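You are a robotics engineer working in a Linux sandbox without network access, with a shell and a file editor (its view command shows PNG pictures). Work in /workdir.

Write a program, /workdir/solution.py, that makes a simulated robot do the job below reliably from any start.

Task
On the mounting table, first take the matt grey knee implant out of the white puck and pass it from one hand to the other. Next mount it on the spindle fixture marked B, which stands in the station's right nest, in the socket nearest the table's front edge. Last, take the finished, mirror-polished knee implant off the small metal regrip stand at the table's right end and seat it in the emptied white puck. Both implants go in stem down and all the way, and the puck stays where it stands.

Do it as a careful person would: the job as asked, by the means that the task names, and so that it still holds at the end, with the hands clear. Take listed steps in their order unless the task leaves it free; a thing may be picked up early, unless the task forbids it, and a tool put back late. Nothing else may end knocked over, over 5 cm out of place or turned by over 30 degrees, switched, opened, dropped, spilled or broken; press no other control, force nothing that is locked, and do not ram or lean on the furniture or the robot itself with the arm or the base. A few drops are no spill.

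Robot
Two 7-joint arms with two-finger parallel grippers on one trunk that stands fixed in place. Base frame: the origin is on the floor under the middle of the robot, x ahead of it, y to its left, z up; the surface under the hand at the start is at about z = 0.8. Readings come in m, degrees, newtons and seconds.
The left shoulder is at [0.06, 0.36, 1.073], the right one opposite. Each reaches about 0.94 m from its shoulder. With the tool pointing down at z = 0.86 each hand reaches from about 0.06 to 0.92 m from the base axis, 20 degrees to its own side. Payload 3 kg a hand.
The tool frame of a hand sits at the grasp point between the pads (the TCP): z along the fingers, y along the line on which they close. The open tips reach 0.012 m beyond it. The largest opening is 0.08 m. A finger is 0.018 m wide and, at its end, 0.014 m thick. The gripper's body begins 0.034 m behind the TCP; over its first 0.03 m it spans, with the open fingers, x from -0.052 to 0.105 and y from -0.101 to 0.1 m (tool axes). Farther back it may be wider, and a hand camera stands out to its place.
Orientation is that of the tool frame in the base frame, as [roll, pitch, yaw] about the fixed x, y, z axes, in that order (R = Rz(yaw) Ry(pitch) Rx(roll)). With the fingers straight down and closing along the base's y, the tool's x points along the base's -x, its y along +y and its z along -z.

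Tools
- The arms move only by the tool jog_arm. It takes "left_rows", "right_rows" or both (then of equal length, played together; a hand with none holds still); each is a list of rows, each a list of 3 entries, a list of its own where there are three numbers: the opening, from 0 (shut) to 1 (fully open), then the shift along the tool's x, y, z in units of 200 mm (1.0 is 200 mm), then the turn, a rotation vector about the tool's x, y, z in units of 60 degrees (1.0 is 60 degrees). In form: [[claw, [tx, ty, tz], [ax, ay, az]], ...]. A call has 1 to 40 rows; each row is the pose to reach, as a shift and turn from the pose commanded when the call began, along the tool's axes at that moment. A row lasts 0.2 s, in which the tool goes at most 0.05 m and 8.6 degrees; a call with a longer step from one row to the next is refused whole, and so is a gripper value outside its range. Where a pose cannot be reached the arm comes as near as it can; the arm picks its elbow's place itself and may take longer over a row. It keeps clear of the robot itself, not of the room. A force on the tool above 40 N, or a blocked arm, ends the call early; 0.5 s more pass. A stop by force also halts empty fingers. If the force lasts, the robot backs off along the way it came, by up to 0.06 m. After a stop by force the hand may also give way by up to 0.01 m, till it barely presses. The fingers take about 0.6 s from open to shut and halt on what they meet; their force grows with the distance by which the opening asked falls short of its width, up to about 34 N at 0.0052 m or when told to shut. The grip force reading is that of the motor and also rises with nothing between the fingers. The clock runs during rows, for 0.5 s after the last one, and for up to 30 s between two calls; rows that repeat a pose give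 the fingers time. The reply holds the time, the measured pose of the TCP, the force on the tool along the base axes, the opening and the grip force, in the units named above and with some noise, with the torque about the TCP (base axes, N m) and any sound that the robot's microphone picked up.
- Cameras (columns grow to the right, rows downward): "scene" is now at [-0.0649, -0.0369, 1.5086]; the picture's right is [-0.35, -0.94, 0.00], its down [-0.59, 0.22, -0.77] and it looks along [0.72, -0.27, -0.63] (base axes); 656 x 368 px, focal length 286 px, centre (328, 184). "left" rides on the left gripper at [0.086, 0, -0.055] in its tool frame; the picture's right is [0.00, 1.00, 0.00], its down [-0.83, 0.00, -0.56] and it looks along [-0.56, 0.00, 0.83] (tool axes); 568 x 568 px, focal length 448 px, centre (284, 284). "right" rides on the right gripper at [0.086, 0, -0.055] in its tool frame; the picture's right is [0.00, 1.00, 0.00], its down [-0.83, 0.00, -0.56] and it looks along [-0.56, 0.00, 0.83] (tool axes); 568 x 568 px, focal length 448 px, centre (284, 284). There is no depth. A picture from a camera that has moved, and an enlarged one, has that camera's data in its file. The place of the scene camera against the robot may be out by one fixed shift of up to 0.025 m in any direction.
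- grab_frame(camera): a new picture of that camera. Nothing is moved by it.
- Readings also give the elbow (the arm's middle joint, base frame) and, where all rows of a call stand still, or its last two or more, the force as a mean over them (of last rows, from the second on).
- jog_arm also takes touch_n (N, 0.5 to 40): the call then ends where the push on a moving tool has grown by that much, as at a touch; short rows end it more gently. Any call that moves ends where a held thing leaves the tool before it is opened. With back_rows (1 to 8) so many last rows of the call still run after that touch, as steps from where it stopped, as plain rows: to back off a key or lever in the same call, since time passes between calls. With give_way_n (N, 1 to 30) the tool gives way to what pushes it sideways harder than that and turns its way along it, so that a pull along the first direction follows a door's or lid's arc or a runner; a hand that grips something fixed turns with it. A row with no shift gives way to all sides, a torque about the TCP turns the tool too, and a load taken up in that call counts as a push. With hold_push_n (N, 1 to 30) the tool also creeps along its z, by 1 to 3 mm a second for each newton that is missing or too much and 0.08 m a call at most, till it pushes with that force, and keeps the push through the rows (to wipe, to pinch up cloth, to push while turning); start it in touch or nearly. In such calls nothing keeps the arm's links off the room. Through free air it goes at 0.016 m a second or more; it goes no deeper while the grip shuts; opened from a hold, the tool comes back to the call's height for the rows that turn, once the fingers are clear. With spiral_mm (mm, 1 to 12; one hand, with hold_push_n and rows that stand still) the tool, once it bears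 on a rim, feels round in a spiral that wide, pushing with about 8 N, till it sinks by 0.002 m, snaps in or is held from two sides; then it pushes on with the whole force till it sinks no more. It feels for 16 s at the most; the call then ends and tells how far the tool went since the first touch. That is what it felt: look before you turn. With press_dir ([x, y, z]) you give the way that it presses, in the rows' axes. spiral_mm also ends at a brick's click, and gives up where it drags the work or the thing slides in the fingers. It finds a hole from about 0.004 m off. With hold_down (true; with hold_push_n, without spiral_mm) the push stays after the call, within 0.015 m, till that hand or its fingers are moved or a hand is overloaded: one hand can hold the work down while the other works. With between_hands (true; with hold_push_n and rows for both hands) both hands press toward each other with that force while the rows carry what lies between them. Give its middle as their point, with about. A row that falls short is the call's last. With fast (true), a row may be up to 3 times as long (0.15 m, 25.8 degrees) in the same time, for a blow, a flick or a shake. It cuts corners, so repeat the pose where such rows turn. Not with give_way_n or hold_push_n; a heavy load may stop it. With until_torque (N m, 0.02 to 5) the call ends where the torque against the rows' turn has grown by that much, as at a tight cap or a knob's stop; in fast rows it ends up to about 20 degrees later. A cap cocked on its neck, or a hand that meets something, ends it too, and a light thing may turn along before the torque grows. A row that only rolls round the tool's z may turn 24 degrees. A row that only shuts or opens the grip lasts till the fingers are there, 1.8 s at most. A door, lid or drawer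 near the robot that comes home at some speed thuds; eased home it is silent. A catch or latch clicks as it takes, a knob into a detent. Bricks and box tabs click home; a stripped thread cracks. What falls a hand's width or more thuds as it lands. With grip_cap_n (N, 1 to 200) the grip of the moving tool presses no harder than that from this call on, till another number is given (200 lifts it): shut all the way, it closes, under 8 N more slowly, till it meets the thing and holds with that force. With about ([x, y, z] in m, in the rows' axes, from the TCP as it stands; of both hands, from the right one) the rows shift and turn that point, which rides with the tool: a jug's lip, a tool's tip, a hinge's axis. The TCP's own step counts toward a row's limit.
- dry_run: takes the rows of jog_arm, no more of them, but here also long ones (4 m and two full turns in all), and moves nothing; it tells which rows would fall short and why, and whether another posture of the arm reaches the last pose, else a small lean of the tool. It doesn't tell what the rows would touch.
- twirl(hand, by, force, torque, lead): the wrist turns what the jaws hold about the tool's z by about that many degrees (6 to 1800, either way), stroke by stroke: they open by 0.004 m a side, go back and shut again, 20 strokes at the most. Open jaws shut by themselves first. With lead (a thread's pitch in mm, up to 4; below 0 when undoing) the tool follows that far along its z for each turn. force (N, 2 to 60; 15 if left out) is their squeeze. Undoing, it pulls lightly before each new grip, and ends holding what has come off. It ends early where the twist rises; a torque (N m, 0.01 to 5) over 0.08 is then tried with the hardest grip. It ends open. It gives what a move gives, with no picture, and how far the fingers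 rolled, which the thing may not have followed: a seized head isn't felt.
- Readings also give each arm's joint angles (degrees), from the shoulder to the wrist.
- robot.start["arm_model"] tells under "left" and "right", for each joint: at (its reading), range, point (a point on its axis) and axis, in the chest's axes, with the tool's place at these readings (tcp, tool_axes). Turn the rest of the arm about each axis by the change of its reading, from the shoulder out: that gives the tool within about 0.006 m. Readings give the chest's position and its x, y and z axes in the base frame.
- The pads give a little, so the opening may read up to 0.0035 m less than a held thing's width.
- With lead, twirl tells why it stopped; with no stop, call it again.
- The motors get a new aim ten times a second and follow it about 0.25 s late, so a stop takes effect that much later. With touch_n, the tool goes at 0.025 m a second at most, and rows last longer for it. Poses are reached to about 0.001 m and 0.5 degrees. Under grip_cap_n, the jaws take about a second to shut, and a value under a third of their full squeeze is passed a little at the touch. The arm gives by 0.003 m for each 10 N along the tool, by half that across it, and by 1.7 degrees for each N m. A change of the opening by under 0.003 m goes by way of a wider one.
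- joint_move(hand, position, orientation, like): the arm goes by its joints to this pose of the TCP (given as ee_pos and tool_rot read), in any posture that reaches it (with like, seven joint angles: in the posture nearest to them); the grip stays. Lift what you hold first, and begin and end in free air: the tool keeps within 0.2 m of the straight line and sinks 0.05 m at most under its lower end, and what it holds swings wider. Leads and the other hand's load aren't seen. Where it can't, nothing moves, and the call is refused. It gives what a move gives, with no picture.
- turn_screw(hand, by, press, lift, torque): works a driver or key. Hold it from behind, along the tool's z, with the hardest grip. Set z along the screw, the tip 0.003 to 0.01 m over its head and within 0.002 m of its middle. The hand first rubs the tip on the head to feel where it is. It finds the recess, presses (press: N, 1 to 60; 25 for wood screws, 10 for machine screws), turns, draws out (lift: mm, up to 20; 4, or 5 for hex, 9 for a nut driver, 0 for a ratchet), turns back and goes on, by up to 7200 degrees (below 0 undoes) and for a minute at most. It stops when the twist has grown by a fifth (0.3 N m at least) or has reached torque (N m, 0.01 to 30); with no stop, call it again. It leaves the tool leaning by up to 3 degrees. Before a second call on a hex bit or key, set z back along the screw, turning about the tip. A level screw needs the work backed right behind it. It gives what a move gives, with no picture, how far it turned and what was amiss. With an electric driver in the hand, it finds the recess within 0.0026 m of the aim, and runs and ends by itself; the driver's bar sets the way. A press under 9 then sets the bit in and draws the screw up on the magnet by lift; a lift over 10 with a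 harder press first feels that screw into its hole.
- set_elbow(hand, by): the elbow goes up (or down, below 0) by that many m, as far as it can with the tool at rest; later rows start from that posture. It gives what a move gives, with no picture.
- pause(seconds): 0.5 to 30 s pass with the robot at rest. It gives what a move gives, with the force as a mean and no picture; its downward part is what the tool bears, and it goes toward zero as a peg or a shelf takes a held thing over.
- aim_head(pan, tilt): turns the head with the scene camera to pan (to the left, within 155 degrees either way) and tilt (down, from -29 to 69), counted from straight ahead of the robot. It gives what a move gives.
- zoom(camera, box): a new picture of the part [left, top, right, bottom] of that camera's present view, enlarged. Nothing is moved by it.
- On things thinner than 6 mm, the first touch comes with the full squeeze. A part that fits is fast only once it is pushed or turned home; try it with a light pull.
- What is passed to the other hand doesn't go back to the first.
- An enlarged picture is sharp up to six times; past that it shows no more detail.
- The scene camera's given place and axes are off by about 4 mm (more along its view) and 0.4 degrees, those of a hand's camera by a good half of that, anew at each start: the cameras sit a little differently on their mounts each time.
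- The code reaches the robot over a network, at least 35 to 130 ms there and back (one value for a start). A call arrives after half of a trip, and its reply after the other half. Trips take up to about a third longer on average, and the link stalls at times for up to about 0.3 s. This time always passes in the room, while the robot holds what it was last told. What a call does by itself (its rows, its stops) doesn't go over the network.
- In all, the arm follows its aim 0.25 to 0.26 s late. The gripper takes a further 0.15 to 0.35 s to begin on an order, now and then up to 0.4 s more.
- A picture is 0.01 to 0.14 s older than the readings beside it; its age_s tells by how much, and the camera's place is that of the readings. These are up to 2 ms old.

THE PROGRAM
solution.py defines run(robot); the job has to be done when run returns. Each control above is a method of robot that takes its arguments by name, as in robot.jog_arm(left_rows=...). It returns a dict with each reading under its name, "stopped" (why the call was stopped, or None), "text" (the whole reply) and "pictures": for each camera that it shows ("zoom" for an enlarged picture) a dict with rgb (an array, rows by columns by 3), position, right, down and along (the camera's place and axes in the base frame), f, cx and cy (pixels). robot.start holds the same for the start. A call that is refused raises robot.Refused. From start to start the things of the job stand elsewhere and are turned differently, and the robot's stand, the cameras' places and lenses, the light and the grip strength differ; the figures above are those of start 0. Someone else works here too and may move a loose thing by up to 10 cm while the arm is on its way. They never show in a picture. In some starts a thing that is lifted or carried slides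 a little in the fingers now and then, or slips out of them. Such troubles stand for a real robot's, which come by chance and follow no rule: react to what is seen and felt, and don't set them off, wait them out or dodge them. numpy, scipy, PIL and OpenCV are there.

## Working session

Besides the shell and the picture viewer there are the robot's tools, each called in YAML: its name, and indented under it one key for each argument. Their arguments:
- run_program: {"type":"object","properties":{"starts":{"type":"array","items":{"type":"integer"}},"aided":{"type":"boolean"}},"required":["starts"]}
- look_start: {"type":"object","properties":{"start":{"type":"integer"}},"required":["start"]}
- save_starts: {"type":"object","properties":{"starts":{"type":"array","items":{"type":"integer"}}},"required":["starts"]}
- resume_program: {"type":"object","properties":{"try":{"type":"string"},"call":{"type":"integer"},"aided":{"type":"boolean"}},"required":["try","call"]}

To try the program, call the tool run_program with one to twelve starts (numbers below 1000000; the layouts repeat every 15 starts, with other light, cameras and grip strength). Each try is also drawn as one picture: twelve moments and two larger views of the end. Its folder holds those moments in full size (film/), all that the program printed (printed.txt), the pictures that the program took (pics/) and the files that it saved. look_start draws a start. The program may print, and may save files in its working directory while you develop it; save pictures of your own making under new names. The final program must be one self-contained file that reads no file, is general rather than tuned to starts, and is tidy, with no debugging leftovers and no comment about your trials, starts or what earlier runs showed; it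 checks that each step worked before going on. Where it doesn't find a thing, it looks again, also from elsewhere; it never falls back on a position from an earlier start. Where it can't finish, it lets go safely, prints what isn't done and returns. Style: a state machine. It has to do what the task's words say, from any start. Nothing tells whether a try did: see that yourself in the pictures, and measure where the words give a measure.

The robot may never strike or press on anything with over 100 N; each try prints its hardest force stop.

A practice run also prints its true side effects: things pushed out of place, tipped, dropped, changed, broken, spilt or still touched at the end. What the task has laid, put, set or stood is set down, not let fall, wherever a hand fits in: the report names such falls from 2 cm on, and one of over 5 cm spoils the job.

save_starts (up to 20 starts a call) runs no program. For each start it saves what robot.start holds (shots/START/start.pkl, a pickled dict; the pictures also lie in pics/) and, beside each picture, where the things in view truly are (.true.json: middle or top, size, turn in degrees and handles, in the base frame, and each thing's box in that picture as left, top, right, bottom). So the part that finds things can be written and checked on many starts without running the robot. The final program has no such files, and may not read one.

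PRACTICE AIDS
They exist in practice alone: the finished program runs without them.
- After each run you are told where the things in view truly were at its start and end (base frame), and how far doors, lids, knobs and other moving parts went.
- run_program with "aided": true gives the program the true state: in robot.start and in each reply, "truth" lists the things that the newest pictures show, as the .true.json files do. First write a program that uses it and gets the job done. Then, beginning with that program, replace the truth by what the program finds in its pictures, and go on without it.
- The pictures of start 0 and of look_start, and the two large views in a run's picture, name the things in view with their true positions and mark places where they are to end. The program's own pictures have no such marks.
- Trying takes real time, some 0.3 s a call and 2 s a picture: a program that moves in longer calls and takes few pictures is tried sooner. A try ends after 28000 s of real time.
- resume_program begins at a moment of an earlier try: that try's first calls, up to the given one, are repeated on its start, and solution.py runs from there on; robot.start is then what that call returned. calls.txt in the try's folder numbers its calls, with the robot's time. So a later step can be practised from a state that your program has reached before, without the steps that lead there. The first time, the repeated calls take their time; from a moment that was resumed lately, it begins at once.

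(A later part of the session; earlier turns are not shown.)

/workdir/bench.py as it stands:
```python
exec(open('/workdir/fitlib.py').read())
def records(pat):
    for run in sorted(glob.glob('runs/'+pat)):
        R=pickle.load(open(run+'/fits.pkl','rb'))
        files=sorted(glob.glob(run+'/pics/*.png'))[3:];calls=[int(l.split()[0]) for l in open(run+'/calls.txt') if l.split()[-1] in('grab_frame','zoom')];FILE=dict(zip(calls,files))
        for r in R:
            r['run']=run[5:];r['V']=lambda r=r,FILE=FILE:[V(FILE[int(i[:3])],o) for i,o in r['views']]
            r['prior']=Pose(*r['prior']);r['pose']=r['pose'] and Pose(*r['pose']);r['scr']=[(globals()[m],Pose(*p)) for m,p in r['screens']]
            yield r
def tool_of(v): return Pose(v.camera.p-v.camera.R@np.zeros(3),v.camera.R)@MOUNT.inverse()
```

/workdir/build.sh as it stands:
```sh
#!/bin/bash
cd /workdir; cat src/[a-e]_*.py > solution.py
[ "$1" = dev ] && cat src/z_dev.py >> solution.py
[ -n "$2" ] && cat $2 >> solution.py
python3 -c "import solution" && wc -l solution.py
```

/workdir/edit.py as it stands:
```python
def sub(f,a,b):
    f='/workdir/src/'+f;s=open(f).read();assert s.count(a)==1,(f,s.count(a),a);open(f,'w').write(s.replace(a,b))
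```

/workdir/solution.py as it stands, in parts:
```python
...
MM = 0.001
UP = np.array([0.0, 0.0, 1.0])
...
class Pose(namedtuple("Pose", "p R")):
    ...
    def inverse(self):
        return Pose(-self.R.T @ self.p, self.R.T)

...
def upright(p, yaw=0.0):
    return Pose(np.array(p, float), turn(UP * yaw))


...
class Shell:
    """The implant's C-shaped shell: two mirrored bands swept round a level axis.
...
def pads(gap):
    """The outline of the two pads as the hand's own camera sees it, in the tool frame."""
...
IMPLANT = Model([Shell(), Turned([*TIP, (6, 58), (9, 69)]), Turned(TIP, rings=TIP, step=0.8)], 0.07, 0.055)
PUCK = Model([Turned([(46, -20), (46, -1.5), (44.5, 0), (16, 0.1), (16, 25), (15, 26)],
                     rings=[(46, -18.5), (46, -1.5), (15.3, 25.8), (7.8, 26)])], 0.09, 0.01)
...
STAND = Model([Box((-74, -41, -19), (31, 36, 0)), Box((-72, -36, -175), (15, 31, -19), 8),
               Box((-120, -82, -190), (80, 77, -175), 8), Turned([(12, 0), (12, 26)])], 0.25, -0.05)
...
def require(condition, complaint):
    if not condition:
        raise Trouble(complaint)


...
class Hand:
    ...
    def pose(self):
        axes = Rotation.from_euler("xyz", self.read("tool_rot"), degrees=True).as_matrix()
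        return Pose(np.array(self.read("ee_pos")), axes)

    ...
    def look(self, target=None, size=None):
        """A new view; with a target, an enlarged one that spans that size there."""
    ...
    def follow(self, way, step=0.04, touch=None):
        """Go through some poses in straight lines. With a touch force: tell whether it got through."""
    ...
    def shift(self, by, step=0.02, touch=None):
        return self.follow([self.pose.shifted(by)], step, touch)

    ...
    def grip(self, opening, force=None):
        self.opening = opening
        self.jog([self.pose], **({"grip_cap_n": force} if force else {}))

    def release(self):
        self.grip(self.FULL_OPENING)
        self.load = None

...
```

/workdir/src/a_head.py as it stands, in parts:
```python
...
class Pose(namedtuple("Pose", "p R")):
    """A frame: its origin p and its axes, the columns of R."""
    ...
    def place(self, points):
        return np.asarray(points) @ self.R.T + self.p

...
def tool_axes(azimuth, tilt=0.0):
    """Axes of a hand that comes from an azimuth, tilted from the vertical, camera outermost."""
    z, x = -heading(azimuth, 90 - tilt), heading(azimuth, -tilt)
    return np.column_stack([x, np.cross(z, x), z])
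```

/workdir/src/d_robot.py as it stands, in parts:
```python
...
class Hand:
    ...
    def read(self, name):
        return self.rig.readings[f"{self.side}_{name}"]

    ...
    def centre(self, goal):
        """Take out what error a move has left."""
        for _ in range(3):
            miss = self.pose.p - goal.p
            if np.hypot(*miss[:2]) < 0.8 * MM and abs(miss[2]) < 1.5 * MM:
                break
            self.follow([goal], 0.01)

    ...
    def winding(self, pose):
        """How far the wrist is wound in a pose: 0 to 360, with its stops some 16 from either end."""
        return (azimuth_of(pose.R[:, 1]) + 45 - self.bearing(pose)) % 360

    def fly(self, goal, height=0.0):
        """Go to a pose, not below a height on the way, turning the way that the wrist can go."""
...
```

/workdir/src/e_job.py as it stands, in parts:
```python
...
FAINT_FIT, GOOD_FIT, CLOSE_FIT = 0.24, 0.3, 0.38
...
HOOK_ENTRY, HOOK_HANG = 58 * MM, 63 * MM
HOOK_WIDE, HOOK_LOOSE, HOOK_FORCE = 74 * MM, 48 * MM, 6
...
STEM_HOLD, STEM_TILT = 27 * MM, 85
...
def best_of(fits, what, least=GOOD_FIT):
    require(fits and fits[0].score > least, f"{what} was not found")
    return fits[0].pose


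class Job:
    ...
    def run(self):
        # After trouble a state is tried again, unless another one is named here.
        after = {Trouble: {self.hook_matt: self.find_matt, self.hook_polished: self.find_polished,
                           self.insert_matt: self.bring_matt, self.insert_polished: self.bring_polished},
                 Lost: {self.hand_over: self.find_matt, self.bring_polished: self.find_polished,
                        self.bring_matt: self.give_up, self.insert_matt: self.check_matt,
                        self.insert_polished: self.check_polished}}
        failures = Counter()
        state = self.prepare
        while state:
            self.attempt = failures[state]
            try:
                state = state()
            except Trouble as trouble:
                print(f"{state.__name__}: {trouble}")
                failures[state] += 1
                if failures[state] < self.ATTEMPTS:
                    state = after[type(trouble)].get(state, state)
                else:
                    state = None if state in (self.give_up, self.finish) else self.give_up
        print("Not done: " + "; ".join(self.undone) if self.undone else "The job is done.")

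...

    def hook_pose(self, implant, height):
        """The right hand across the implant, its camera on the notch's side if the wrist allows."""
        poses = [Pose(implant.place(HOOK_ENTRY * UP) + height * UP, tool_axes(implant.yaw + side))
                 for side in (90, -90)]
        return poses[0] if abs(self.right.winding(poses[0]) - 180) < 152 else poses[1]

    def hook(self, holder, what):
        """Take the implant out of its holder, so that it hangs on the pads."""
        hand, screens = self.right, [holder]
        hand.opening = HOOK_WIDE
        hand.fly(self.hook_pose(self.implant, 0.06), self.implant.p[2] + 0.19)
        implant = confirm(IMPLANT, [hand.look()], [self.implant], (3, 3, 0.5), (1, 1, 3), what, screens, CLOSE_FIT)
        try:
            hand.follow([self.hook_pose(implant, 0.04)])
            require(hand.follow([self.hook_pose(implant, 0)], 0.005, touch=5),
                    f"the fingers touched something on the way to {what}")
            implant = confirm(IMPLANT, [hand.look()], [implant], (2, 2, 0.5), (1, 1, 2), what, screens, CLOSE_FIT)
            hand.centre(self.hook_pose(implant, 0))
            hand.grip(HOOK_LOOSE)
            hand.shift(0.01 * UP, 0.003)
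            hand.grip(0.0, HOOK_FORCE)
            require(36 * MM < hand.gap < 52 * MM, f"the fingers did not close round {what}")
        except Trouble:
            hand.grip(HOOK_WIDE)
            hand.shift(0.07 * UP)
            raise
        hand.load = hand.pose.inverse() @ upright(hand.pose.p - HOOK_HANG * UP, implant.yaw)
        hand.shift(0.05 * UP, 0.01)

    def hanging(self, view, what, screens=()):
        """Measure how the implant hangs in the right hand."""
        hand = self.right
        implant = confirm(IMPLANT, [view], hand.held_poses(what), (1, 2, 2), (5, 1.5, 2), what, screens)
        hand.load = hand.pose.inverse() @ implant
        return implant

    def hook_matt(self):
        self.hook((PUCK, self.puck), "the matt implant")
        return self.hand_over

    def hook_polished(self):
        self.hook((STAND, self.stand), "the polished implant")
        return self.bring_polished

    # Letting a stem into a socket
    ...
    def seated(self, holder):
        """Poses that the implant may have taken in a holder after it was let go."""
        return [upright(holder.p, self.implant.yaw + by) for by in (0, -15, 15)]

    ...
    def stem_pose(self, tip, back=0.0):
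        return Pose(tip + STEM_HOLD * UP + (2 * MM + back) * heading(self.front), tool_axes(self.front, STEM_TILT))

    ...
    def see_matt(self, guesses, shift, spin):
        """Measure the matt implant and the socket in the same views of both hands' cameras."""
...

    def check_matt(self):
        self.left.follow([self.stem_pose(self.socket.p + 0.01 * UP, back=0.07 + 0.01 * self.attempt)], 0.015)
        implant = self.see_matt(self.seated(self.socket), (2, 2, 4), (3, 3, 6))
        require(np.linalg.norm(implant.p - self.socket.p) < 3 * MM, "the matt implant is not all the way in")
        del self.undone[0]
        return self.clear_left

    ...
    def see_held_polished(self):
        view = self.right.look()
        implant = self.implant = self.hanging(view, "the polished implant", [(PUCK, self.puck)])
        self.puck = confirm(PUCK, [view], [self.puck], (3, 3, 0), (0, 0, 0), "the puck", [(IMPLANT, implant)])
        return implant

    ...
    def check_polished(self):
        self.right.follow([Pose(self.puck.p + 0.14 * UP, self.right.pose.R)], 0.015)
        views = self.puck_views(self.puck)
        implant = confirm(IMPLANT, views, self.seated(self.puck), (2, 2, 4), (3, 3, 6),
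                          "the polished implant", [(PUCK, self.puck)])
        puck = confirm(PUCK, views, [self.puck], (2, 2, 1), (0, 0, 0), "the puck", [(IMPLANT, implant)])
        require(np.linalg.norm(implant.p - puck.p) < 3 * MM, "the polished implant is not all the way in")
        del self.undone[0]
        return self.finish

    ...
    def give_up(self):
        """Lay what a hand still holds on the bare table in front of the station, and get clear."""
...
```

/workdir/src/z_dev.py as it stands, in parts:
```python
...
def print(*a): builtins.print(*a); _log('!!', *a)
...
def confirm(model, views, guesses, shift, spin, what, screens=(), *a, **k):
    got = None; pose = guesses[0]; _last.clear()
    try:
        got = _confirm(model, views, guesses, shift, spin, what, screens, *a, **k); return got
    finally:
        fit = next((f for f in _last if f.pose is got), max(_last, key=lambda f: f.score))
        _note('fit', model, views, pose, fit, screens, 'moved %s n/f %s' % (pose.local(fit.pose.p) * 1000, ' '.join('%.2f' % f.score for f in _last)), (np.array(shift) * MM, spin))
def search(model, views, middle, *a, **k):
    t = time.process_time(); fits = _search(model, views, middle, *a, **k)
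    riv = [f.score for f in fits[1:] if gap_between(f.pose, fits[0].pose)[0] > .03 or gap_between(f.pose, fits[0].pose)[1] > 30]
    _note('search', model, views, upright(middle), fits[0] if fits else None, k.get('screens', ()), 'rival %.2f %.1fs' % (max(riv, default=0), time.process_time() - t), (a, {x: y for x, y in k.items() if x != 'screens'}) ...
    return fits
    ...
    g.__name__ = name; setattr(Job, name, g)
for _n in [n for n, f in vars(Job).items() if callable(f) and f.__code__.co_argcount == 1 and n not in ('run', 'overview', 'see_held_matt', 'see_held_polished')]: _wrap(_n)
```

```bash
cd /workdir && cat > tmp/lean.py <<'EOF'
exec(open('/workdir/bench.py').read())
np.set_printoptions(precision=1,suppress=True)
by={}
for pat in ('026*','027*','028*','029*'):
  for r in records(pat):
    by.setdefault(r['run'],[]).append(r)
for run,R in by.items():
    held=[r for r in R if r['state']=='insert_matt' and r['model']=='IMPLANT'][-1]
    soc=[r for r in R if r['state']=='insert_matt' and r['model']=='SOCKET'][-1]
    end=[r for r in R if r['state']=='check_matt' and r['model']=='IMPLANT'][-1]
    soc2=[r for r in R if r['state']=='check_matt' and r['model']=='SOCKET'][-1]
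    tool=tool_of(held['V']()[0])
    tilt=np.degrees(np.arccos(-tool.R[2,2]))
    ln=lambda p:np.degrees(p.R[:2,2])
    print(run,'tilt %.0f'%tilt,'hold %.1f'%((tool.p-held['pose'].p)[2]*1000),'held tip',(held['pose'].p-soc['pose'].p)*1000,'lean',ln(held['pose']),'| end tip',(end['pose'].p-soc2['pose'].p)*1000,'lean',ln(end['pose']),'yaw %.0f -> %.0f'%(held['pose'].yaw,end['pose'].yaw))
EOF
python3 tmp/lean.py
```

```text
026_start0 tilt 85 hold 26.2 held tip [ 0.4 -0.9 12.9] lean [0.7 0.6] | end tip [ 0.5 -0.3  0.2] lean [-3.7  1.7] yaw -100 -> -98
026_start7 tilt 86 hold 27.2 held tip [-0.9 -0.8 10.6] lean [0.2 0. ] | end tip [0.7 0.1 0.1] lean [-4.5  0.4] yaw -94 -> -96
026_start8 tilt 86 hold 25.0 held tip [ 0.3 -0.  12.4] lean [-0.8  0.6] | end tip [ 0.6 -0.1  0.1] lean [-3.6  1.8] yaw -106 -> -104
026_start9 tilt 89 hold 25.7 held tip [-0.9 -0.4 13. ] lean [1.6 0.3] | end tip [ 1.3 -0.8 -0.5] lean [-5.   1.8] yaw -99 -> -100
027_start1 tilt 86 hold 26.3 held tip [ 0.2  0.2 12.7] lean [-0.3  0.5] | end tip [1.  0.  0.2] lean [-4.4  0.9] yaw -100 -> -99
027_start2 tilt 89 hold 27.4 held tip [-0.3  0.7 10.6] lean [-0.2 -0.1] | end tip [ 0.8 -0.2  0.3] lean [-4.4  0.8] yaw -98 -> -99
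027_start3 tilt 86 hold 27.4 held tip [-0.4  0.6 12.2] lean [0.2 0.1] | end tip [ 1.4 -0.4  0.1] lean [-5.2  1.6] yaw -100 -> -97
027_start4 tilt 90 hold 24.1 held tip [-1.4  0.9 10.3] lean [ 1.5 -0.4] | end tip [ 1.3 -1.1 -0.8] lean [-5.1  2.1] yaw -98 -> -100
027_start5 tilt 85 hold 25.5 held tip [-1.1  0.2 14. ] lean [ 1.2 -0.2] | end tip [ 1.  -0.3 -0.6] lean [-4.8  0.9] yaw -99 -> -96
027_start6 tilt 92 hold 33.0 held tip [ 0.3 -0.3  7.3] lean [ 1.5 -0.4] | end tip [0.8 0.6 0.2] lean [-4.3  0.4] yaw -93 -> -97
028_start10 tilt 86 hold 27.7 held tip [-0.2 -0.  12.5] lean [0.3 0.4] | end tip [ 1.2 -0.8  0.3] lean [-4.8  0.8] yaw -94 -> -91
028_start11 tilt 91 hold 24.3 held tip [ 0.4 -0.4 10.1] lean [ 0.2 -0.1] | end tip [ 0.3 -0.8 -0.9] lean [-0.2  0.6] yaw -99 -> -101
028_start12 tilt 89 hold 26.1 held tip [ 0.6  0.  10.4] lean [0.4 0.5] | end tip [ 0.   0.5 -0.2] lean [-0.1 -0.1] yaw -101 -> -106
028_start13 tilt 86 hold 25.7 held tip [-0.3  0.4 12.9] lean [0.2 0.3] | end tip [ 1.7  0.1 -0. ] lean [-5.4  0.2] yaw -100 -> -102
028_start14 tilt 86 hold 28.6 held tip [-1.   0.9 10.9] lean [ 1.2 -0.5] | end tip [ 0.8  0.  -0.5] lean [-4.9  0.3] yaw -99 -> -103
029_start100 tilt 84 hold 20.3 held tip [-1.8  0.7 15.1] lean [1.2 0.6] | end tip [0.9 0.2 0.2] lean [-4.1  0.9] yaw -93 -> -98
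029_start101 tilt 85 hold 27.6 held tip [-1.  -0.3 12.2] lean [0.2 0.3] | end tip [ 1.3 -0.2  0.2] lean [-5.4  1.1] yaw -100 -> -99
029_start102 tilt 86 hold 28.4 held tip [ 0.6 -0.9 11.8] lean [-0.4  0.9] | end tip [ 0.9 -0.3  0.1] lean [-4.6  1.4] yaw -98 -> -94
029_start103 tilt 86 hold 25.7 held tip [-0.4 -0.1 12.5] lean [0.4 0.1] | end tip [ 1.3 -0.7 -0.5] lean [-5.2  1.7] yaw -99 -> -97
029_start104 tilt 90 hold 27.7 held tip [-0.8  0.4 10.1] lean [1.8 0.1] | end tip [ 0.2 -0.1  0.3] lean [-3.4  0.2] yaw -100 -> -100
029_start105 tilt 85 hold 23.8 held tip [-1.6  0.9 14.7] lean [ 0.7 -0.7] | end tip [ 1.8 -0.6 -1.2] lean [-5.2  1.1] yaw -100 -> -98
029_start106 tilt 86 hold 25.9 held tip [-0.1 -0.2 13.1] lean [-0.4  1.2] | end tip [0.7 0.1 0.2] lean [-4.6  0.5] yaw -98 -> -100
029_start107 tilt 85 hold 25.9 held tip [ 0.5  0.6 12.6] lean [-1.1  0.5] | end tip [ 1.3 -0.6 -0. ] lean [-5.4  1.3] yaw -100 -> -99
029_start108 tilt 87 hold 30.1 held tip [-1.2  0.  13.1] lean [1. 0.] | end tip [ 2.  -0.2 -0.1] lean [-5.4  0.9] yaw -100 -> -98
029_start109 tilt 86 hold 23.7 held tip [-2.2  0.4 13.3] lean [ 2.2 -0.2] | end tip [ 1.2 -0.   0.3] lean [-5.3  0.6] yaw -99 -> -98
029_start110 tilt 86 hold 25.3 held tip [-1.6  0.7 13.2] lean [ 1.4 -0.5] | end tip [ 1.4 -0.5 -0.9] lean [-5.2  1.8] yaw -100 -> -98
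029_start111 tilt 86 hold 26.3 held tip [ 0.4 -0.3 11.8] lean [-0.3  0.6] | end tip [-0.1 -0.6 -0.9] lean [-3.8  0.5] yaw -93 -> -92
```

```bash
cd /workdir && cp solution.py tmp/good_029.py && cat > tmp/ed.py <<'EOF'
exec(open('/workdir/edit.py').read())
f='e_job.py'
sub(f,'''[self.puck], (3, 3, 0), (0, 0, 0), "the puck", [(IMPLANT, implant)])''','''[self.puck], (3, 3, 2), (0, 0, 0), "the puck", [(IMPLANT, implant)])''')
sub(f,'''        hand.load = hand.pose.inverse() @ upright(hand.pose.p - HOOK_HANG * UP, implant.yaw)
        hand.shift(0.05 * UP, 0.01)
''','''        self.implant = upright(hand.pose.p - HOOK_HANG * UP, implant.yaw)
        hand.load = hand.pose.inverse() @ self.implant
''')
sub(f,'''        """Take the implant out of its holder, so that it hangs on the pads."""''','''        """Close the pads under the implant's top plate, so that it hangs on them."""''')
sub(f,'''    def hook_matt(self):
        self.hook((PUCK, self.puck), "the matt implant")
        return self.hand_over

    def hook_polished(self):
        self.hook((STAND, self.stand), "the polished implant")
        return self.bring_polished
''','''    def lift(self, holder, what):
        """Draw the stem out of its holder, and see that the implant has come along."""
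        self.right.follow([self.hook_pose(self.implant, 0.055 + 0.01 * self.attempt)], 0.01)
        self.hanging(self.right.look(), what, [holder])

    def hook_matt(self):
        self.hook((PUCK, self.puck), "the matt implant")
        return self.lift_matt

    def lift_matt(self):
        self.lift((PUCK, self.puck), "the matt implant")
        return self.hand_over

    def hook_polished(self):
        self.hook((STAND, self.stand), "the polished implant")
        return self.lift_polished

    def lift_polished(self):
        self.lift((STAND, self.stand), "the polished implant")
        return self.bring_polished
''')
sub(f,'''                 Lost: {self.hand_over: self.find_matt, self.bring_polished: self.find_polished,
                        self.bring_matt: self.give_up, self.insert_matt: self.check_matt,
                        self.insert_polished: self.check_polished}}''','''                 Lost: {self.lift_matt: self.find_matt, self.hand_over: self.find_matt,
                        self.bring_matt: self.give_up, self.insert_matt: self.check_matt,
                        self.lift_polished: self.find_polished, self.bring_polished: self.find_polished,
                        self.insert_polished: self.check_polished}}''')
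sub(f,'''        self.left.follow([self.stem_pose(self.socket.p + 0.01 * UP, back=0.07 + 0.01 * self.attempt)], 0.015)
        implant = self.see_matt(self.seated(self.socket), (2, 2, 4), (3, 3, 6))
        require(''','''        implant = self.see_mounted_matt()
        if implant.lean > 2.5:
            self.straighten()
            implant = self.see_mounted_matt()
        require(''')
sub(f,'''    def check_matt(self):
''','''    def see_mounted_matt(self):
        self.left.follow([self.stem_pose(self.socket.p + 0.01 * UP, back=0.07 + 0.01 * self.attempt)], 0.015)
        return self.see_matt(self.seated(self.socket), (2, 2, 4), (3, 3, 6))

    def straighten(self):
        """The socket's play lets the implant lean to its heavy side; the shut fingers tip it back."""
        hand, level = self.left, self.socket.p + (Shell.AXIS - STEM_HOLD) * UP
        before, against = (self.stem_pose(level, back) for back in (46 * MM, 34 * MM))
        hand.grip(0.0)
        hand.follow([before], 0.01)
        hand.follow([against], 0.5 * MM, touch=1.5)
        hand.follow([before], 0.5 * MM)
        hand.release()

    def check_matt(self):
''')
sub(f,'''        implant = confirm(IMPLANT, views, self.seated(self.puck), (2, 2, 4), (3, 3, 6),
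                          "the polished implant", [(PUCK, self.puck)])
        puck = confirm(PUCK, views, [self.puck], (2, 2, 1), (0, 0, 0), "the puck", [(IMPLANT, implant)])
        require(np.linalg.norm(implant.p - puck.p) < 3 * MM,''','''        self.puck = best_of(search(PUCK, views, self.puck.p, 0.13, 0.004, rise=0.004), "the puck")
        implant = confirm(IMPLANT, views, self.seated(self.puck), (2, 2, 4), (3, 3, 6),
                          "the polished implant", [(PUCK, self.puck)])
        require(np.linalg.norm(implant.p - self.puck.p) < 3 * MM,''')
sub('z_dev.py',"'see_held_matt', 'see_held_polished')","'see_held_matt', 'see_held_polished', 'see_mounted_matt')")
EOF
python3 tmp/ed.py; sed -n '/== insert_matt/,/== clear_left/p' runs/029_start103/log.txt | cut -c1-150 | sed 's/  */ /g'
cat > tmp/body.py <<'EOF'
left.opening=right.opening=0.08
job.undone=job.undone[1:]
job.check_matt()
EOF
```

```text
== insert_matt
 49 t105 jog left 4 [0.8424, -0.0119, 1.0883] g11.3 F [0.2, -0.1, -3.4] q [60, 64, -65, 59, -132, 1, -174] 
fit IMPLANT ['050_left', '051_zoom'] score 0.44 p [ 842.7 -11.7 1063.3] yaw -98.3 lean 1.1 moved [-0.3 -1.1 0.2] n/f 0.44 0.44 0.44 0.22 0.30 0.24
fit SOCKET ['050_left', '051_zoom'] score 0.42 p [ 844.7 -9.8 1030.7] yaw 0.0 lean 0.0 moved [ 0.3 0.6 -0. ] n/f 0.42 0.42
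 52 t115 jog left 28 [0.844, -0.0098, 1.0765] g11.3 F [0.3, -0.5, -4.1] q [61, 64, -64, 61, -134, 4, -172] 
 53 t117 jog left 5 [0.8436, -0.0099, 1.0684] g11.3 F [-0.1, -0.6, -2.4] q [61, 64, -64, 61, -134, 5, -172] 
fit IMPLANT ['054_left', '055_zoom'] score 0.54 p [ 844.2 -9.9 1043.5] yaw -98.6 lean 0.4 moved [ 0.1 -0.1 0.1] n/f 0.54 0.53 0.52 0.24 0.37 0.14
fit SOCKET ['054_left', '055_zoom'] score 0.45 p [ 844.6 -9.8 1031. ] yaw 0.0 lean 0.0 moved [-0.1 -0. 0.4] n/f 0.45 0.45
 56 t122 jog left 1 [0.8438, -0.01, 1.069] g79.9 F [-0.6, -0.2, 0.8] q [61, 64, -64, 61, -134, 5, -172] 
== check_matt
 57 t124 jog left 7 [0.7715, 0.0016, 1.0664] g79.9 F [-0.2, 0.4, 0.5] q [76, 52, -63, 86, -146, 14, -166] 
fit IMPLANT ['058_left', '059_zoom'] score 0.41 p [ 845.9 -10.7 1030.2] yaw -96.7 lean 5.5 moved [ 0.6 1.5 -0.9] n/f 0.32 0.41 0.41 0.41
fit SOCKET ['058_left', '059_zoom'] score 0.43 p [ 844.7 -10. 1030.7] yaw 0.0 lean 0.0 moved [ 0.1 -0.1 -0.3] n/f 0.43 0.43
== clear_left
```

```bash
cd /workdir && cat > tmp/ed.py <<'EOF'
exec(open('/workdir/edit.py').read())
f='e_job.py'
s=open('/workdir/src/'+f).read()
a=s.index('    def hook_pose(self'); b=s.index('    def hanging(self')
new='''    def hook(self, holder, what):
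        """Close the pads under the implant's top plate, so that it hangs on them."""
        hand = self.right

        def across(height):
            return Pose(self.implant.place(HOOK_ENTRY * UP) + height * UP, tool_axes(self.implant.yaw + side))

        def measure(doubt):
            self.implant = confirm(IMPLANT, [hand.look()], [self.implant], (doubt, doubt, 0.5), (1, 1, doubt),
                                   what, [holder], CLOSE_FIT)

        # The camera is on the notch's side if the wrist allows.
        side = 90
        if abs(hand.winding(across(0)) - 180) > 152:
            side = -90
        hand.opening = HOOK_WIDE
        hand.fly(across(0.06), self.implant.p[2] + 0.19)
        measure(3)
        try:
            hand.follow([across(0.04)])
            require(hand.follow([across(0)], 0.005, touch=5), f"the fingers touched something on the way to {what}")
            measure(2)
            hand.centre(across(0))
            hand.grip(HOOK_LOOSE)
            hand.shift(0.01 * UP, 0.003)
            hand.grip(0.0, HOOK_FORCE)
            require(36 * MM < hand.gap < 52 * MM, f"the fingers did not close round {what}")
        except Trouble:
            hand.grip(HOOK_WIDE)
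            hand.shift(0.07 * UP)
            raise
        hand.load = hand.pose.inverse() @ upright(hand.pose.p - HOOK_HANG * UP, self.implant.yaw)

'''
open('/workdir/src/'+f,'w').write(s[:a]+new+s[b:])
sub(f,'''        self.right.follow([self.hook_pose(self.implant, 0.055 + 0.01 * self.attempt)], 0.01)
        self.hanging(self.right.look(), what, [holder])''','''        hand = self.right
        hand.shift((self.implant.p[2] + 0.118 + 0.01 * self.attempt - hand.pose.p[2]) * UP, 0.01)
        self.hanging(hand.look(), what, [holder])''')
EOF
python3 tmp/ed.py; python3 resume.py 029_start103 56 tmp/body.py && ./build.sh dev tmp/extra.py
```

```text
1134 solution.py
```

resume_program:
  try: "029_start103"
  call: 56
  aided: true

```text
start 103: the program ran to its end; ended at 143 s after 13 calls; force stops 0; side effects: none; picture: runs/030_start103/film.png
truly, at the start (base frame, m): matt knee implant middle [0.56, -0.3, 0.859], turned -90.0 degrees; fixture B socket 1 top [0.845, -0.01, 1.03], turned -110.0 degrees; polished knee implant middle [0.695, -0.65, 1.029], turned -30.0 degrees; white puck socket top [0.56, -0.3, 0.82], turned -90.0 degrees; spindle fixture middle [0.9, -0.01, 1.19], turned -90.0 degrees
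truly, at the end (base frame, m): matt knee implant middle [0.846, -0.01, 1.069], turned -99.0 degrees; fixture B socket 1 top [0.845, -0.01, 1.03], turned -110.0 degrees; white puck socket top [0.56, -0.3, 0.82], turned -90.0 degrees; right turning nest middle [0.9, -0.01, 0.959], turned to -0.0 degrees (shut 0.0, open 360.0); spindle fixture middle [0.9, -0.01, 1.19], turned -90.0 degrees; catch tray middle [0.725, -0.02, 0.807], turned -90.0 degrees; left turning nest middle [0.9, 0.31, 0.959], turned to 0.0 degrees (shut 0.0, open 360.0); spindle fixture middle [0.9, 0.31, 1.19], turned -90.0 degrees; catch tray middle [0.725, 0.3, 0.807], turned -90.0 degrees; carrier puck middle [0.56, -0.3, 0.823], turned -90.0 degrees
truly, parts that move: right turning nest turns from 0 (shut) to 360 (open) degrees: -0 at the start, -0 to -0 on the way, -0 at the end; left turning nest turns from 0 (shut) to 360 (open) degrees: 0 at the start, 0 to 0 on the way, 0 at the end; middle table drawer slides from 0 (shut) to 380 (open) mm: 0 at the start, 0 to 0 on the way, 0 at the end; right table drawer slides from 0 (shut) to 380 (open) mm: 0 at the start, 0 to 0 on the way, 0 at the end
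```

```bash
cd /workdir && cut -c1-220 runs/030_start103/log.txt | sed 's/  */ /g'; cat show.py
```

```text
== check_matt
 1 t124 jog left 7 [0.7715, 0.002, 1.0667] g80.1 F [-1.1, 0.0, 0.9] q [76, 52, -63, 86, -147, 13, -166] 
fit IMPLANT ['002_left', '003_zoom'] score 0.40 p [ 845.6 -10.9 1029.9] yaw -101.4 lean 5.3 ERR [-0.4 0.1 -0.3] yaw 0.6 tilt 5.3/5 moved [ 0.9 1.1 -1.2] n/f 0.36 0.40 0.40 0.40
fit SOCKET ['002_left', '003_zoom'] score 0.43 p [ 844.4 -9.8 1031.1] yaw 0.0 lean 0.0 ERR [-0.6 0.2 1.1] yaw 0.0 tilt 0.0/0 moved [-0.2 0. 0.1] n/f 0.43 0.43
== straighten
 4 t128 jog left 1 [0.7715, 0.0019, 1.0667] g0.4 F [0.1, 0.0, -0.2] q [76, 52, -63, 86, -147, 13, -166] 
 5 t130 jog left 5 [0.7964, -0.0021, 1.0805] g0.4 F [0.0, 0.1, -0.1] q [71, 55, -63, 78, -145, 10, -167] 
 6 t135 jog left 28 [0.8054, -0.0044, 1.0809] g0.4 F [-0.4, -0.1, -0.6] q [69, 57, -63, 74, -142, 8, -168] stopped in row 22 (left hand): the force on the tool changed by as much as was asked; the 
 7 t139 jog left 20 [0.7984, -0.0011, 1.0796] g0.4 F [0.3, 0.4, -0.6] q [70, 55, -62, 77, -145, 9, -167] 
 8 t141 jog left 1 [0.7984, -0.001, 1.0795] g79.8 F [0.1, -1.2, -0.6] q [70, 55, -62, 77, -145, 9, -167] 
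 9 t142 jog left 4 [0.7732, 0.0017, 1.0679] g79.8 F [-0.1, 0.2, 0.4] q [76, 53, -64, 85, -146, 13, -166] 
fit IMPLANT ['010_left', '011_zoom'] score 0.42 p [ 845.7 -10.5 1029.5] yaw -98.8 lean 0.7 ERR [-0.4 -0.1 -0.5] yaw 0.2 tilt 0.7/0 moved [ 0.5 1.4 -1.6] n/f 0.42 0.43 0.42 0.42
fit SOCKET ['010_left', '011_zoom'] score 0.44 p [ 844.5 -9.6 1031. ] yaw 0.0 lean 0.0 ERR [-0.5 0.4 1. ] yaw 0.0 tilt 0.0/0 moved [ 0.1 0.2 -0.1] n/f 0.44 0.44
# show.py run cols size id[:span]...   overlays of the recorded fits that used these pictures
exec(open('fitlib.py').read())
run=glob.glob('runs/%s'%sys.argv[1])[0];cols=int(sys.argv[2]);size=int(sys.argv[3]);R=pickle.load(open(run+'/fits.pkl','rb'));ims=[]
files=sorted(glob.glob(run+'/pics/*.png'))[3:];calls=[int(l.split()[0]) for l in open(run+'/calls.txt') if l.split()[-1] in('grab_frame','zoom')];FILE=dict(zip(calls,files))
for a in sys.argv[4:]:
    n,*span=a.split(':');f=FILE[int(n)];id_='%03d_'%int(n)+f.split('_')[-1][:-4];items=[];off=(0,0,0);c=None
    for r in R:
        for i,o in r['views']:
            if i==id_ and r['pose'] and r['model']!='pads':
                off=o;items.append((globals()[r['model']],Pose(*r['pose']),[(globals()[m],Pose(*p)) for m,p in r['screens']]));c=Pose(*r['pose']).place(items[-1][0].middle) if c is None else c
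    v=V(f,off);ims.append(draw(v,items,size,(c,float(span[0]))) if span else draw(v,items,size/v.size.max()))
sheet(ims,cols)
```

```bash
cd /workdir && sed -n '/== hook_matt/,/== insert_matt/p' runs/029_start103/log.txt | cut -c1-110 | sed 's/  */ /g'; sed -n '/== hook_polished/,/== check_pol/p' runs/029_start103/log.txt | cut -c1-110 | sed 's/  */ /g'
cat > tmp/body.py <<'EOF'
left.opening=0.04;right.opening=0.0
right.load=right.pose.inverse()@job.implant
job.give_up()
EOF
python3 resume.py 029_start103 34 tmp/body.py && ./build.sh dev tmp/extra.py
```

```text
== hook_matt
 22 t54 jog right 8 [0.5562, -0.3024, 0.9374] g73.9 F [0.6, -0.1, 0.9] q [6, 3, 1, 136, 0, 40, -174] 
fit IMPLANT ['023_right'] score 0.66 p [ 559.9 -300.4 820.2] yaw -89.7 lean 0.2 moved [-0.1 0.4 -0.6] n/f 0
 24 t56 jog right 3 [0.5598, -0.2995, 0.9179] g73.9 F [0.0, -0.1, -0.6] q [6, 6, 1, 136, 0, 38, -173] 
 25 t59 jog right 10 [0.5623, -0.2992, 0.8813] g73.9 F [-0.1, 0.2, 0.1] q [6, 11, 1, 136, 0, 33, -174] 
fit IMPLANT ['026_right'] score 0.66 p [ 560. -300.4 820.4] yaw -89.9 lean 0.1 moved [-0. 0.1 0.1] n/f 0
 27 t61 jog right 3 [0.5594, -0.3017, 0.8782] g73.9 F [0.2, 0.5, 0.7] q [6, 11, 1, 137, -1, 32, -173] 
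 28 t62 jog right 3 [0.56, -0.2994, 0.8782] g73.9 F [0.1, -0.1, 0.6] q [6, 11, 1, 137, 0, 32, -173] 
 29 t63 jog right 3 [0.561, -0.3009, 0.8781] g73.9 F [0.3, 0.7, -0.3] q [6, 11, 1, 137, 0, 32, -173] 
 30 t64 jog right 1 [0.561, -0.3008, 0.8781] g47.8 F [-0.3, 0.2, 0.7] q [6, 11, 1, 137, 0, 32, -173] 
 31 t66 jog right 6 [0.5599, -0.2998, 0.8873] g47.8 F [0.1, -0.8, -2.6] q [6, 10, 1, 137, 0, 33, -173] 
 32 t69 jog right 1 [0.5602, -0.2998, 0.8885] g45.9 F [0.4, -0.8, -0.4] q [6, 10, 1, 137, 0, 33, -173] 
 33 t72 jog right 8 [0.5606, -0.2998, 0.9374] g45.9 F [-0.2, -0.8, -2.3] q [5, 4, 2, 136, 0, 40, -173] 
== hand_over
 34 t75 jog right 12 [0.6788, -0.1613, 1.0938] g45.9 F [-0.5, 0.2, -2.5] q [12, 17, 7, 92, -2, 71, -151] 
 35 t77 jog right 7 [0.6717, 0.019, 1.0932] g45.9 F [0.3, 0.5, -3.6] q [26, 33, 9, 69, -5, 79, -136] 
fit IMPLANT ['036_right'] score 0.65 p [ 670.7 18.5 1030.2] yaw -99.1 lean 1.1 moved [ 0.6 -0.6 -0. ] n/f 0
 37 t80 jog left 6 [0.6249, 0.0246, 1.0564] g39.8 F [1.0, 0.0, 0.2] q [108, 42, -79, 120, -145, 25, -168] 
 38 t83 jog left 11 [0.6692, 0.02, 1.0582] g39.8 F [-0.5, -0.5, -0.3] q [98, 44, -73, 112, -147, 22, -167] 
 39 t84 jog left 3 [0.6695, 0.0187, 1.057] g39.8 F [-0.4, 0.4, 0.5] q [98, 44, -73, 112, -146, 22, -167] 
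 40 t86 jog left 1 [0.6696, 0.0189, 1.0569] g11.3 F [0.7, 1.6, -0.1] q [98, 44, -73, 112, -146, 22, -167] 
 41 t87 jog right 1 [0.6713, 0.0185, 1.0931] g79.9 F [-0.2, 0.2, 0.0] q [26, 33, 9, 69, -5, 79, -136] 
== clear_right
 42 t89 jog right 5 [0.6775, 0.0162, 1.1486] g79.9 F [-0.1, 0.5, 1.1] q [26, 35, 9, 57, -5, 88, -137] 
 43 t91 jog right 8 [0.6551, -0.1844, 1.1739] g79.9 F [0.6, 0.1, -0.3] q [11, 11, 6, 90, -1, 80, -154] 
== watch_socket
 44 t95 jog right 18 [0.6596, -0.1823, 1.1735] g79.9 F [0.4, -0.3, 0.1] q [16, 12, 0, 88, 0, 80, -58] 
 45 t97 jog right 8 [0.795, -0.1872, 1.1747] g79.9 F [0.8, -0.1, 0.3] q [5, 29, 1, 70, 36, 70, -78] 
== bring_matt
 46 t100 jog left 10 [0.8338, -0.0046, 1.0993] g11.3 F [0.2, -0.1, -3.3] q [62, 60, -63, 64, -138, 3, -171] 
fit IMPLANT ['047_left', '048_zoom'] score 0.43 p [ 835.3 -5.1 1074.2] yaw -98.4 lean 0.7 moved [-0.2 0.1 
fit SOCKET ['047_left', '048_zoom'] score 0.44 p [ 844.4 -10.3 1030.7] yaw 0.0 lean 0.0 moved [ 0.3 -0.4 -0.
== insert_matt
== hook_polished
 70 t161 jog right 12 [0.6946, -0.6495, 1.1081] g74.2 F [0.2, 1.2, -0.4] q [-6, 29, -25, 75, 12, 78, 89] 
fit IMPLANT ['071_right'] score 0.62 p [ 695.2 -650. 990.2] yaw -29.8 lean 0.3 moved [-0. -0.1 0.1] n/f 0
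 72 t163 jog right 3 [0.6944, -0.6514, 1.0875] g74.2 F [0.8, -0.2, 0.0] q [-6, 29, -25, 78, 12, 76, 88] 
 73 t165 jog right 10 [0.6971, -0.6497, 1.0482] g74.2 F [-0.2, 0.0, 0.1] q [-6, 30, -24, 82, 13, 71, 88] 
fit IMPLANT ['074_right'] score 0.55 p [ 695. -650.1 990.3] yaw -29.9 lean 0.3 moved [-0.1 -0.2 0.1] n/f 0
 75 t167 jog right 3 [0.695, -0.6502, 1.0481] g74.2 F [0.0, 0.5, 0.2] q [-6, 30, -25, 82, 13, 70, 88] 
 76 t170 jog right 1 [0.695, -0.6496, 1.0482] g48.2 F [0.7, -0.8, 0.2] q [-5, 30, -25, 82, 13, 70, 88] 
 77 t172 jog right 6 [0.6938, -0.6508, 1.0576] g48.2 F [-0.4, 0.1, -3.5] q [-6, 30, -25, 82, 12, 71, 88] 
 78 t174 jog right 1 [0.6939, -0.6507, 1.0584] g45.9 F [0.6, -0.6, -0.5] q [-6, 30, -25, 82, 12, 71, 88] 
 79 t177 jog right 8 [0.6954, -0.6504, 1.1089] g45.7 F [-0.7, -0.2, -3.6] q [-6, 29, -25, 75, 12, 78, 89] 
== bring_polished
 80 t181 jog right 18 [0.5597, -0.2997, 1.0553] g45.7 F [0.6, -0.1, -2.9] q [15, -6, -8, 128, -1, 58, 68] 
fit IMPLANT ['081_right'] score 0.58 p [ 559.4 -299.4 992.5] yaw 29.4 lean 0.2 moved [0.3 0.3 0.2] n/f 0.58 
search PUCK ['081_right'] score 0.61 p [ 560. -300.6 821.3] yaw 0.0 lean 0.0 rival 0.13 1.1s
 82 t186 jog right 7 [0.5605, -0.3011, 0.9234] g45.7 F [-0.1, -0.1, -2.7] q [14, 6, -7, 136, 1, 38, 66] 
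== insert_polished
 83 t187 jog right 3 [0.5606, -0.3007, 0.9168] g45.7 F [-0.5, -0.3, -2.8] q [14, 6, -7, 136, 1, 37, 66] 
fit IMPLANT ['084_right'] score 0.59 p [ 560.3 -300.8 853.4] yaw 29.9 lean 0.1 moved [-0.4 -0.1 -0.6] n/f 0.
fit PUCK ['084_right'] score 0.45 p [ 559.9 -300.2 821.3] yaw 0.0 lean 0.0 moved [-0.1 0.4 0. ] n/f 0.45 0
 85 t194 jog right 25 [0.5578, -0.3001, 0.9088] g45.6 F [0.1, 0.3, -2.3] q [14, 7, -7, 137, 1, 36, 66] stopp
 86 t195 jog right 3 [0.5605, -0.2996, 0.9166] g45.6 F [-0.3, 0.4, -2.7] q [14, 6, -7, 136, 1, 37, 66] 
fit IMPLANT ['087_right'] score 0.60 p [ 560.6 -299.7 852.8] yaw 29.8 lean 0.3 moved [ 0.3 -0.2 -0.4] n/f 0.
fit PUCK ['087_right'] score 0.43 p [ 560.1 -300.2 821.3] yaw 0.0 lean 0.0 moved [ 0.2 -0.1 0. ] n/f 0.43 0
 88 t202 jog right 24 [0.5601, -0.3005, 0.9073] g45.6 F [0.2, 0.0, -2.5] q [14, 7, -7, 137, 1, 35, 66] 
 89 t206 jog right 19 [0.5602, -0.2997, 0.8829] g45.6 F [-0.2, -0.6, -2.8] q [14, 11, -7, 137, 2, 32, 66] 
fit IMPLANT ['090_right'] score 0.58 p [ 559.7 -299.1 819.3] yaw 30.3 lean 1.2 moved [-0.2 0.8 0.2] n/f 0.
fit PUCK ['090_right'] score 0.46 p [ 560.2 -300. 821.3] yaw 0.0 lean 0.0 moved [0.1 0.2 0. ] n/f 0.46 0.46
 91 t210 jog right 1 [0.5603, -0.2997, 0.883] g80.2 F [1.0, 1.4, 0.2] q [14, 11, -7, 137, 2, 32, 66] 
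== check_polished
1134 solution.py
```

resume_program:
  try: "029_start103"
  call: 34
  aided: true

```text
start 103: the program ran to its end; ended at 102 s after 10 calls; force stops 0; side effects: none; picture: runs/031_start103/film.png
truly, at the start (base frame, m): matt knee implant middle [0.56, -0.3, 0.859], turned -90.0 degrees; fixture B socket 1 top [0.845, -0.01, 1.03], turned -110.0 degrees; polished knee implant middle [0.695, -0.65, 1.029], turned -30.0 degrees; white puck socket top [0.56, -0.3, 0.82], turned -90.0 degrees; spindle fixture middle [0.9, -0.01, 1.19], turned -90.0 degrees
truly, at the end (base frame, m): matt knee implant middle [0.583, 0.061, 0.838], turned 148.0 degrees; fixture B socket 1 top [0.845, -0.01, 1.03], turned -110.0 degrees; polished knee implant middle [0.695, -0.65, 1.029], turned -30.0 degrees; white puck socket top [0.56, -0.3, 0.82], turned -90.0 degrees
truly, parts that move: right turning nest turns from 0 (shut) to 360 (open) degrees: -0 at the start, -0 to -0 on the way, -0 at the end; left turning nest turns from 0 (shut) to 360 (open) degrees: 0 at the start, 0 to 0 on the way, 0 at the end; middle table drawer slides from 0 (shut) to 380 (open) mm: 0 at the start, 0 to 0 on the way, 0 at the end; right table drawer slides from 0 (shut) to 380 (open) mm: 0 at the start, 0 to 0 on the way, 0 at the end; main switch turns from 0 (shut) to 90 (open) degrees: 90 at the start, 90 to 90 on the way, 90 at the end
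```

```bash
cd /workdir && cut -c1-200 runs/031_start103/log.txt | sed 's/  */ /g'
```

```text
== give_up
 1 t77 jog left 5 [0.546, 0.0998, 1.0587] g40.1 F [-0.1, 0.9, -0.7] q [132, 39, -98, 142, -152, 30, -163] 
 2 t78 jog left 4 [0.5935, 0.0891, 1.0975] g40.1 F [-0.4, 0.1, 0.0] q [124, 35, -96, 132, -155, 26, -166] 
 3 t83 joi left 0 [0.35, 0.4195, 1.2504] g40.1 F [-0.7, -0.5, -1.0] q [-2, -46, -6, 132, -4, 94, -6] 
 4 t84 jog left 3 [0.3496, 0.4204, 1.2505] g40.1 F [-0.6, 0.0, 1.4] q [-2, -46, -6, 132, -4, 94, -6] 
 5 t89 jog right 20 [0.5627, -0.0118, 0.9018] g45.7 F [1.2, -0.6, -3.4] q [30, 23, 5, 114, -3, 44, -54] 
 6 t94 jog right 30 [0.5572, 0.0313, 0.8454] g42.4 F [0.6, 0.1, -2.2] q [33, 32, 5, 109, -5, 39, -49] stopped in row 24 (right hand): the held thing left the tool; the commanded pose is now th 
 7 t96 jog right 1 [0.5575, 0.0313, 0.8472] g80.0 F [-0.1, -0.5, -0.2] q [33, 32, 5, 109, -5, 40, -49] 
 8 t102 jog right 26 [0.4177, -0.4502, 1.3004] g80.0 F [0.2, 0.8, 0.0] q [4, -32, -12, 115, -6, 96, -7] 
```

View /workdir/runs/031_start103/film.png

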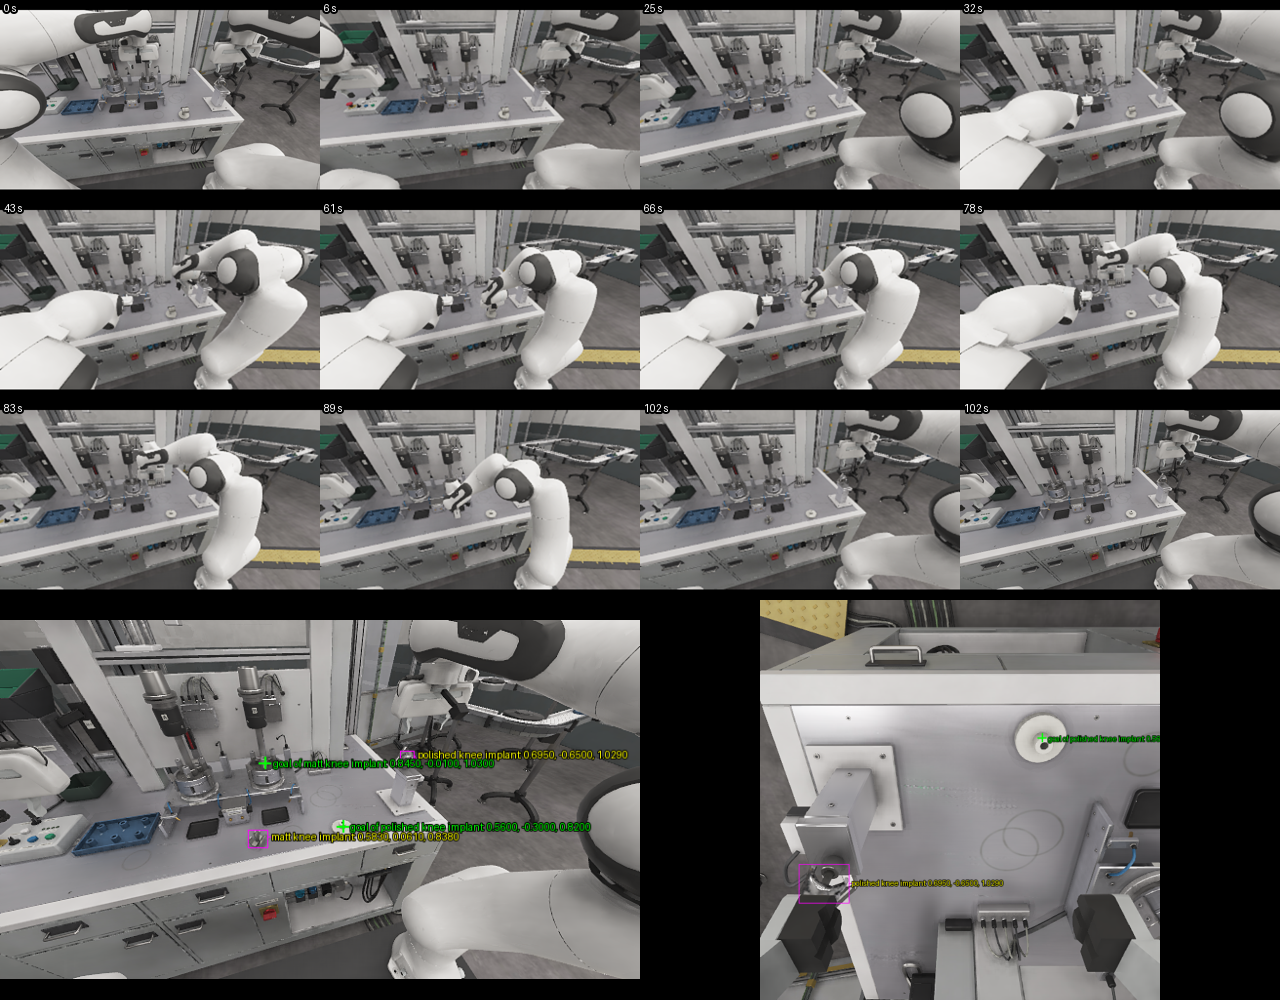

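```bash
cd /workdir && cat > tmp/body.py <<'EOF'
left.opening=0.0;right.opening=0.08
left.load=left.pose.inverse()@job.implant
job.give_up()
EOF
python3 resume.py 029_start103 51 tmp/body.py && ./build.sh dev tmp/extra.py
```

```text
1134 solution.py
```

resume_program:
  try: "029_start103"
  call: 51
  aided: true

```text
start 103: the program crashed; ended at 114 s after 7 calls; force stops 0; side effects: casting is still touched; picture: runs/032_start103/film.png
truly, at the start (base frame, m): matt knee implant middle [0.56, -0.3, 0.859], turned -90.0 degrees; fixture B socket 1 top [0.845, -0.01, 1.03], turned -110.0 degrees; polished knee implant middle [0.695, -0.65, 1.029], turned -30.0 degrees; white puck socket top [0.56, -0.3, 0.82], turned -90.0 degrees; spindle fixture middle [0.9, -0.01, 1.19], turned -90.0 degrees
truly, at the end (base frame, m): matt knee implant middle [0.595, 0.09, 1.112], turned -98.0 degrees; fixture B socket 1 top [0.845, -0.01, 1.03], turned -110.0 degrees; polished knee implant middle [0.695, -0.65, 1.029], turned -30.0 degrees; white puck socket top [0.56, -0.3, 0.82], turned -90.0 degrees; spindle fixture middle [0.9, -0.01, 1.19], turned -90.0 degrees; catch tray middle [0.725, -0.02, 0.807], turned -90.0 degrees; right turning nest middle [0.9, -0.01, 0.959], turned to -0.0 degrees (shut 0.0, open 360.0); catch tray middle [0.725, 0.3, 0.807], turned -90.0 degrees; spindle fixture middle [0.9, 0.31, 1.19], turned -90.0 degrees; left turning nest middle [0.9, 0.31, 0.959], turned to 0.0 degrees (shut 0.0, open 360.0)
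truly, parts that move: right turning nest turns from 0 (shut) to 360 (open) degrees: -0 at the start, -0 to -0 on the way, -0 at the end; left turning nest turns from 0 (shut) to 360 (open) degrees: 0 at the start, 0 to 0 on the way, 0 at the end; middle table drawer slides from 0 (shut) to 380 (open) mm: 0 at the start, 0 to 0 on the way, 0 at the end
Traceback (most recent call last):
  File "solution.py", line 1133, in run
    job.give_up()
    ~~~~~~~~~~~^^
  File "solution.py", line 1120, in g
    return f(self)
  File "solution.py", line 1030, in give_up
    left.repose(PARKING["left"], DOWN_POSTURE)
    ~~~~~~~~~~~^^^^^^^^^^^^^^^^^^^^^^^^^^^^^^^
  File "solution.py", line 580, in repose
    reply = self.rig.call("joint_move", hand=self.side, position=goal.p.tolist(),
  File "solution.py", line 1070, in call
    r = _call(self, control, **k)
  File "solution.py", line 460, in call
    raise Trouble(f"{control} was refused: {refusal}") from None
<run_path>.Trouble: joint_move was refused: it found no way there; nothing moved
```

```bash
cd /workdir && cut -c1-200 runs/032_start103/log.txt | sed 's/  */ /g'
```

```text
== give_up
 1 t106 jog right 1 [0.7948, -0.1878, 1.1745] g79.8 F [0.6, -1.1, 0.0] q [5, 29, 1, 70, 36, 70, -78] 
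 2 t110 jog right 16 [0.4239, -0.4506, 1.2996] g79.8 F [-0.4, 0.1, 0.0] q [-7, -30, -5, 115, -2, 95, -12] 
 3 t111 jog left 4 [0.8416, -0.0133, 1.118] g11.4 F [0.6, -0.1, -2.6] q [60, 63, -68, 56, -128, -3, -176] 
 4 t114 jog left 9 [0.5935, 0.0907, 1.0981] g11.4 F [1.3, -0.9, -3.2] q [126, 28, -98, 133, -152, 28, -176] 
```

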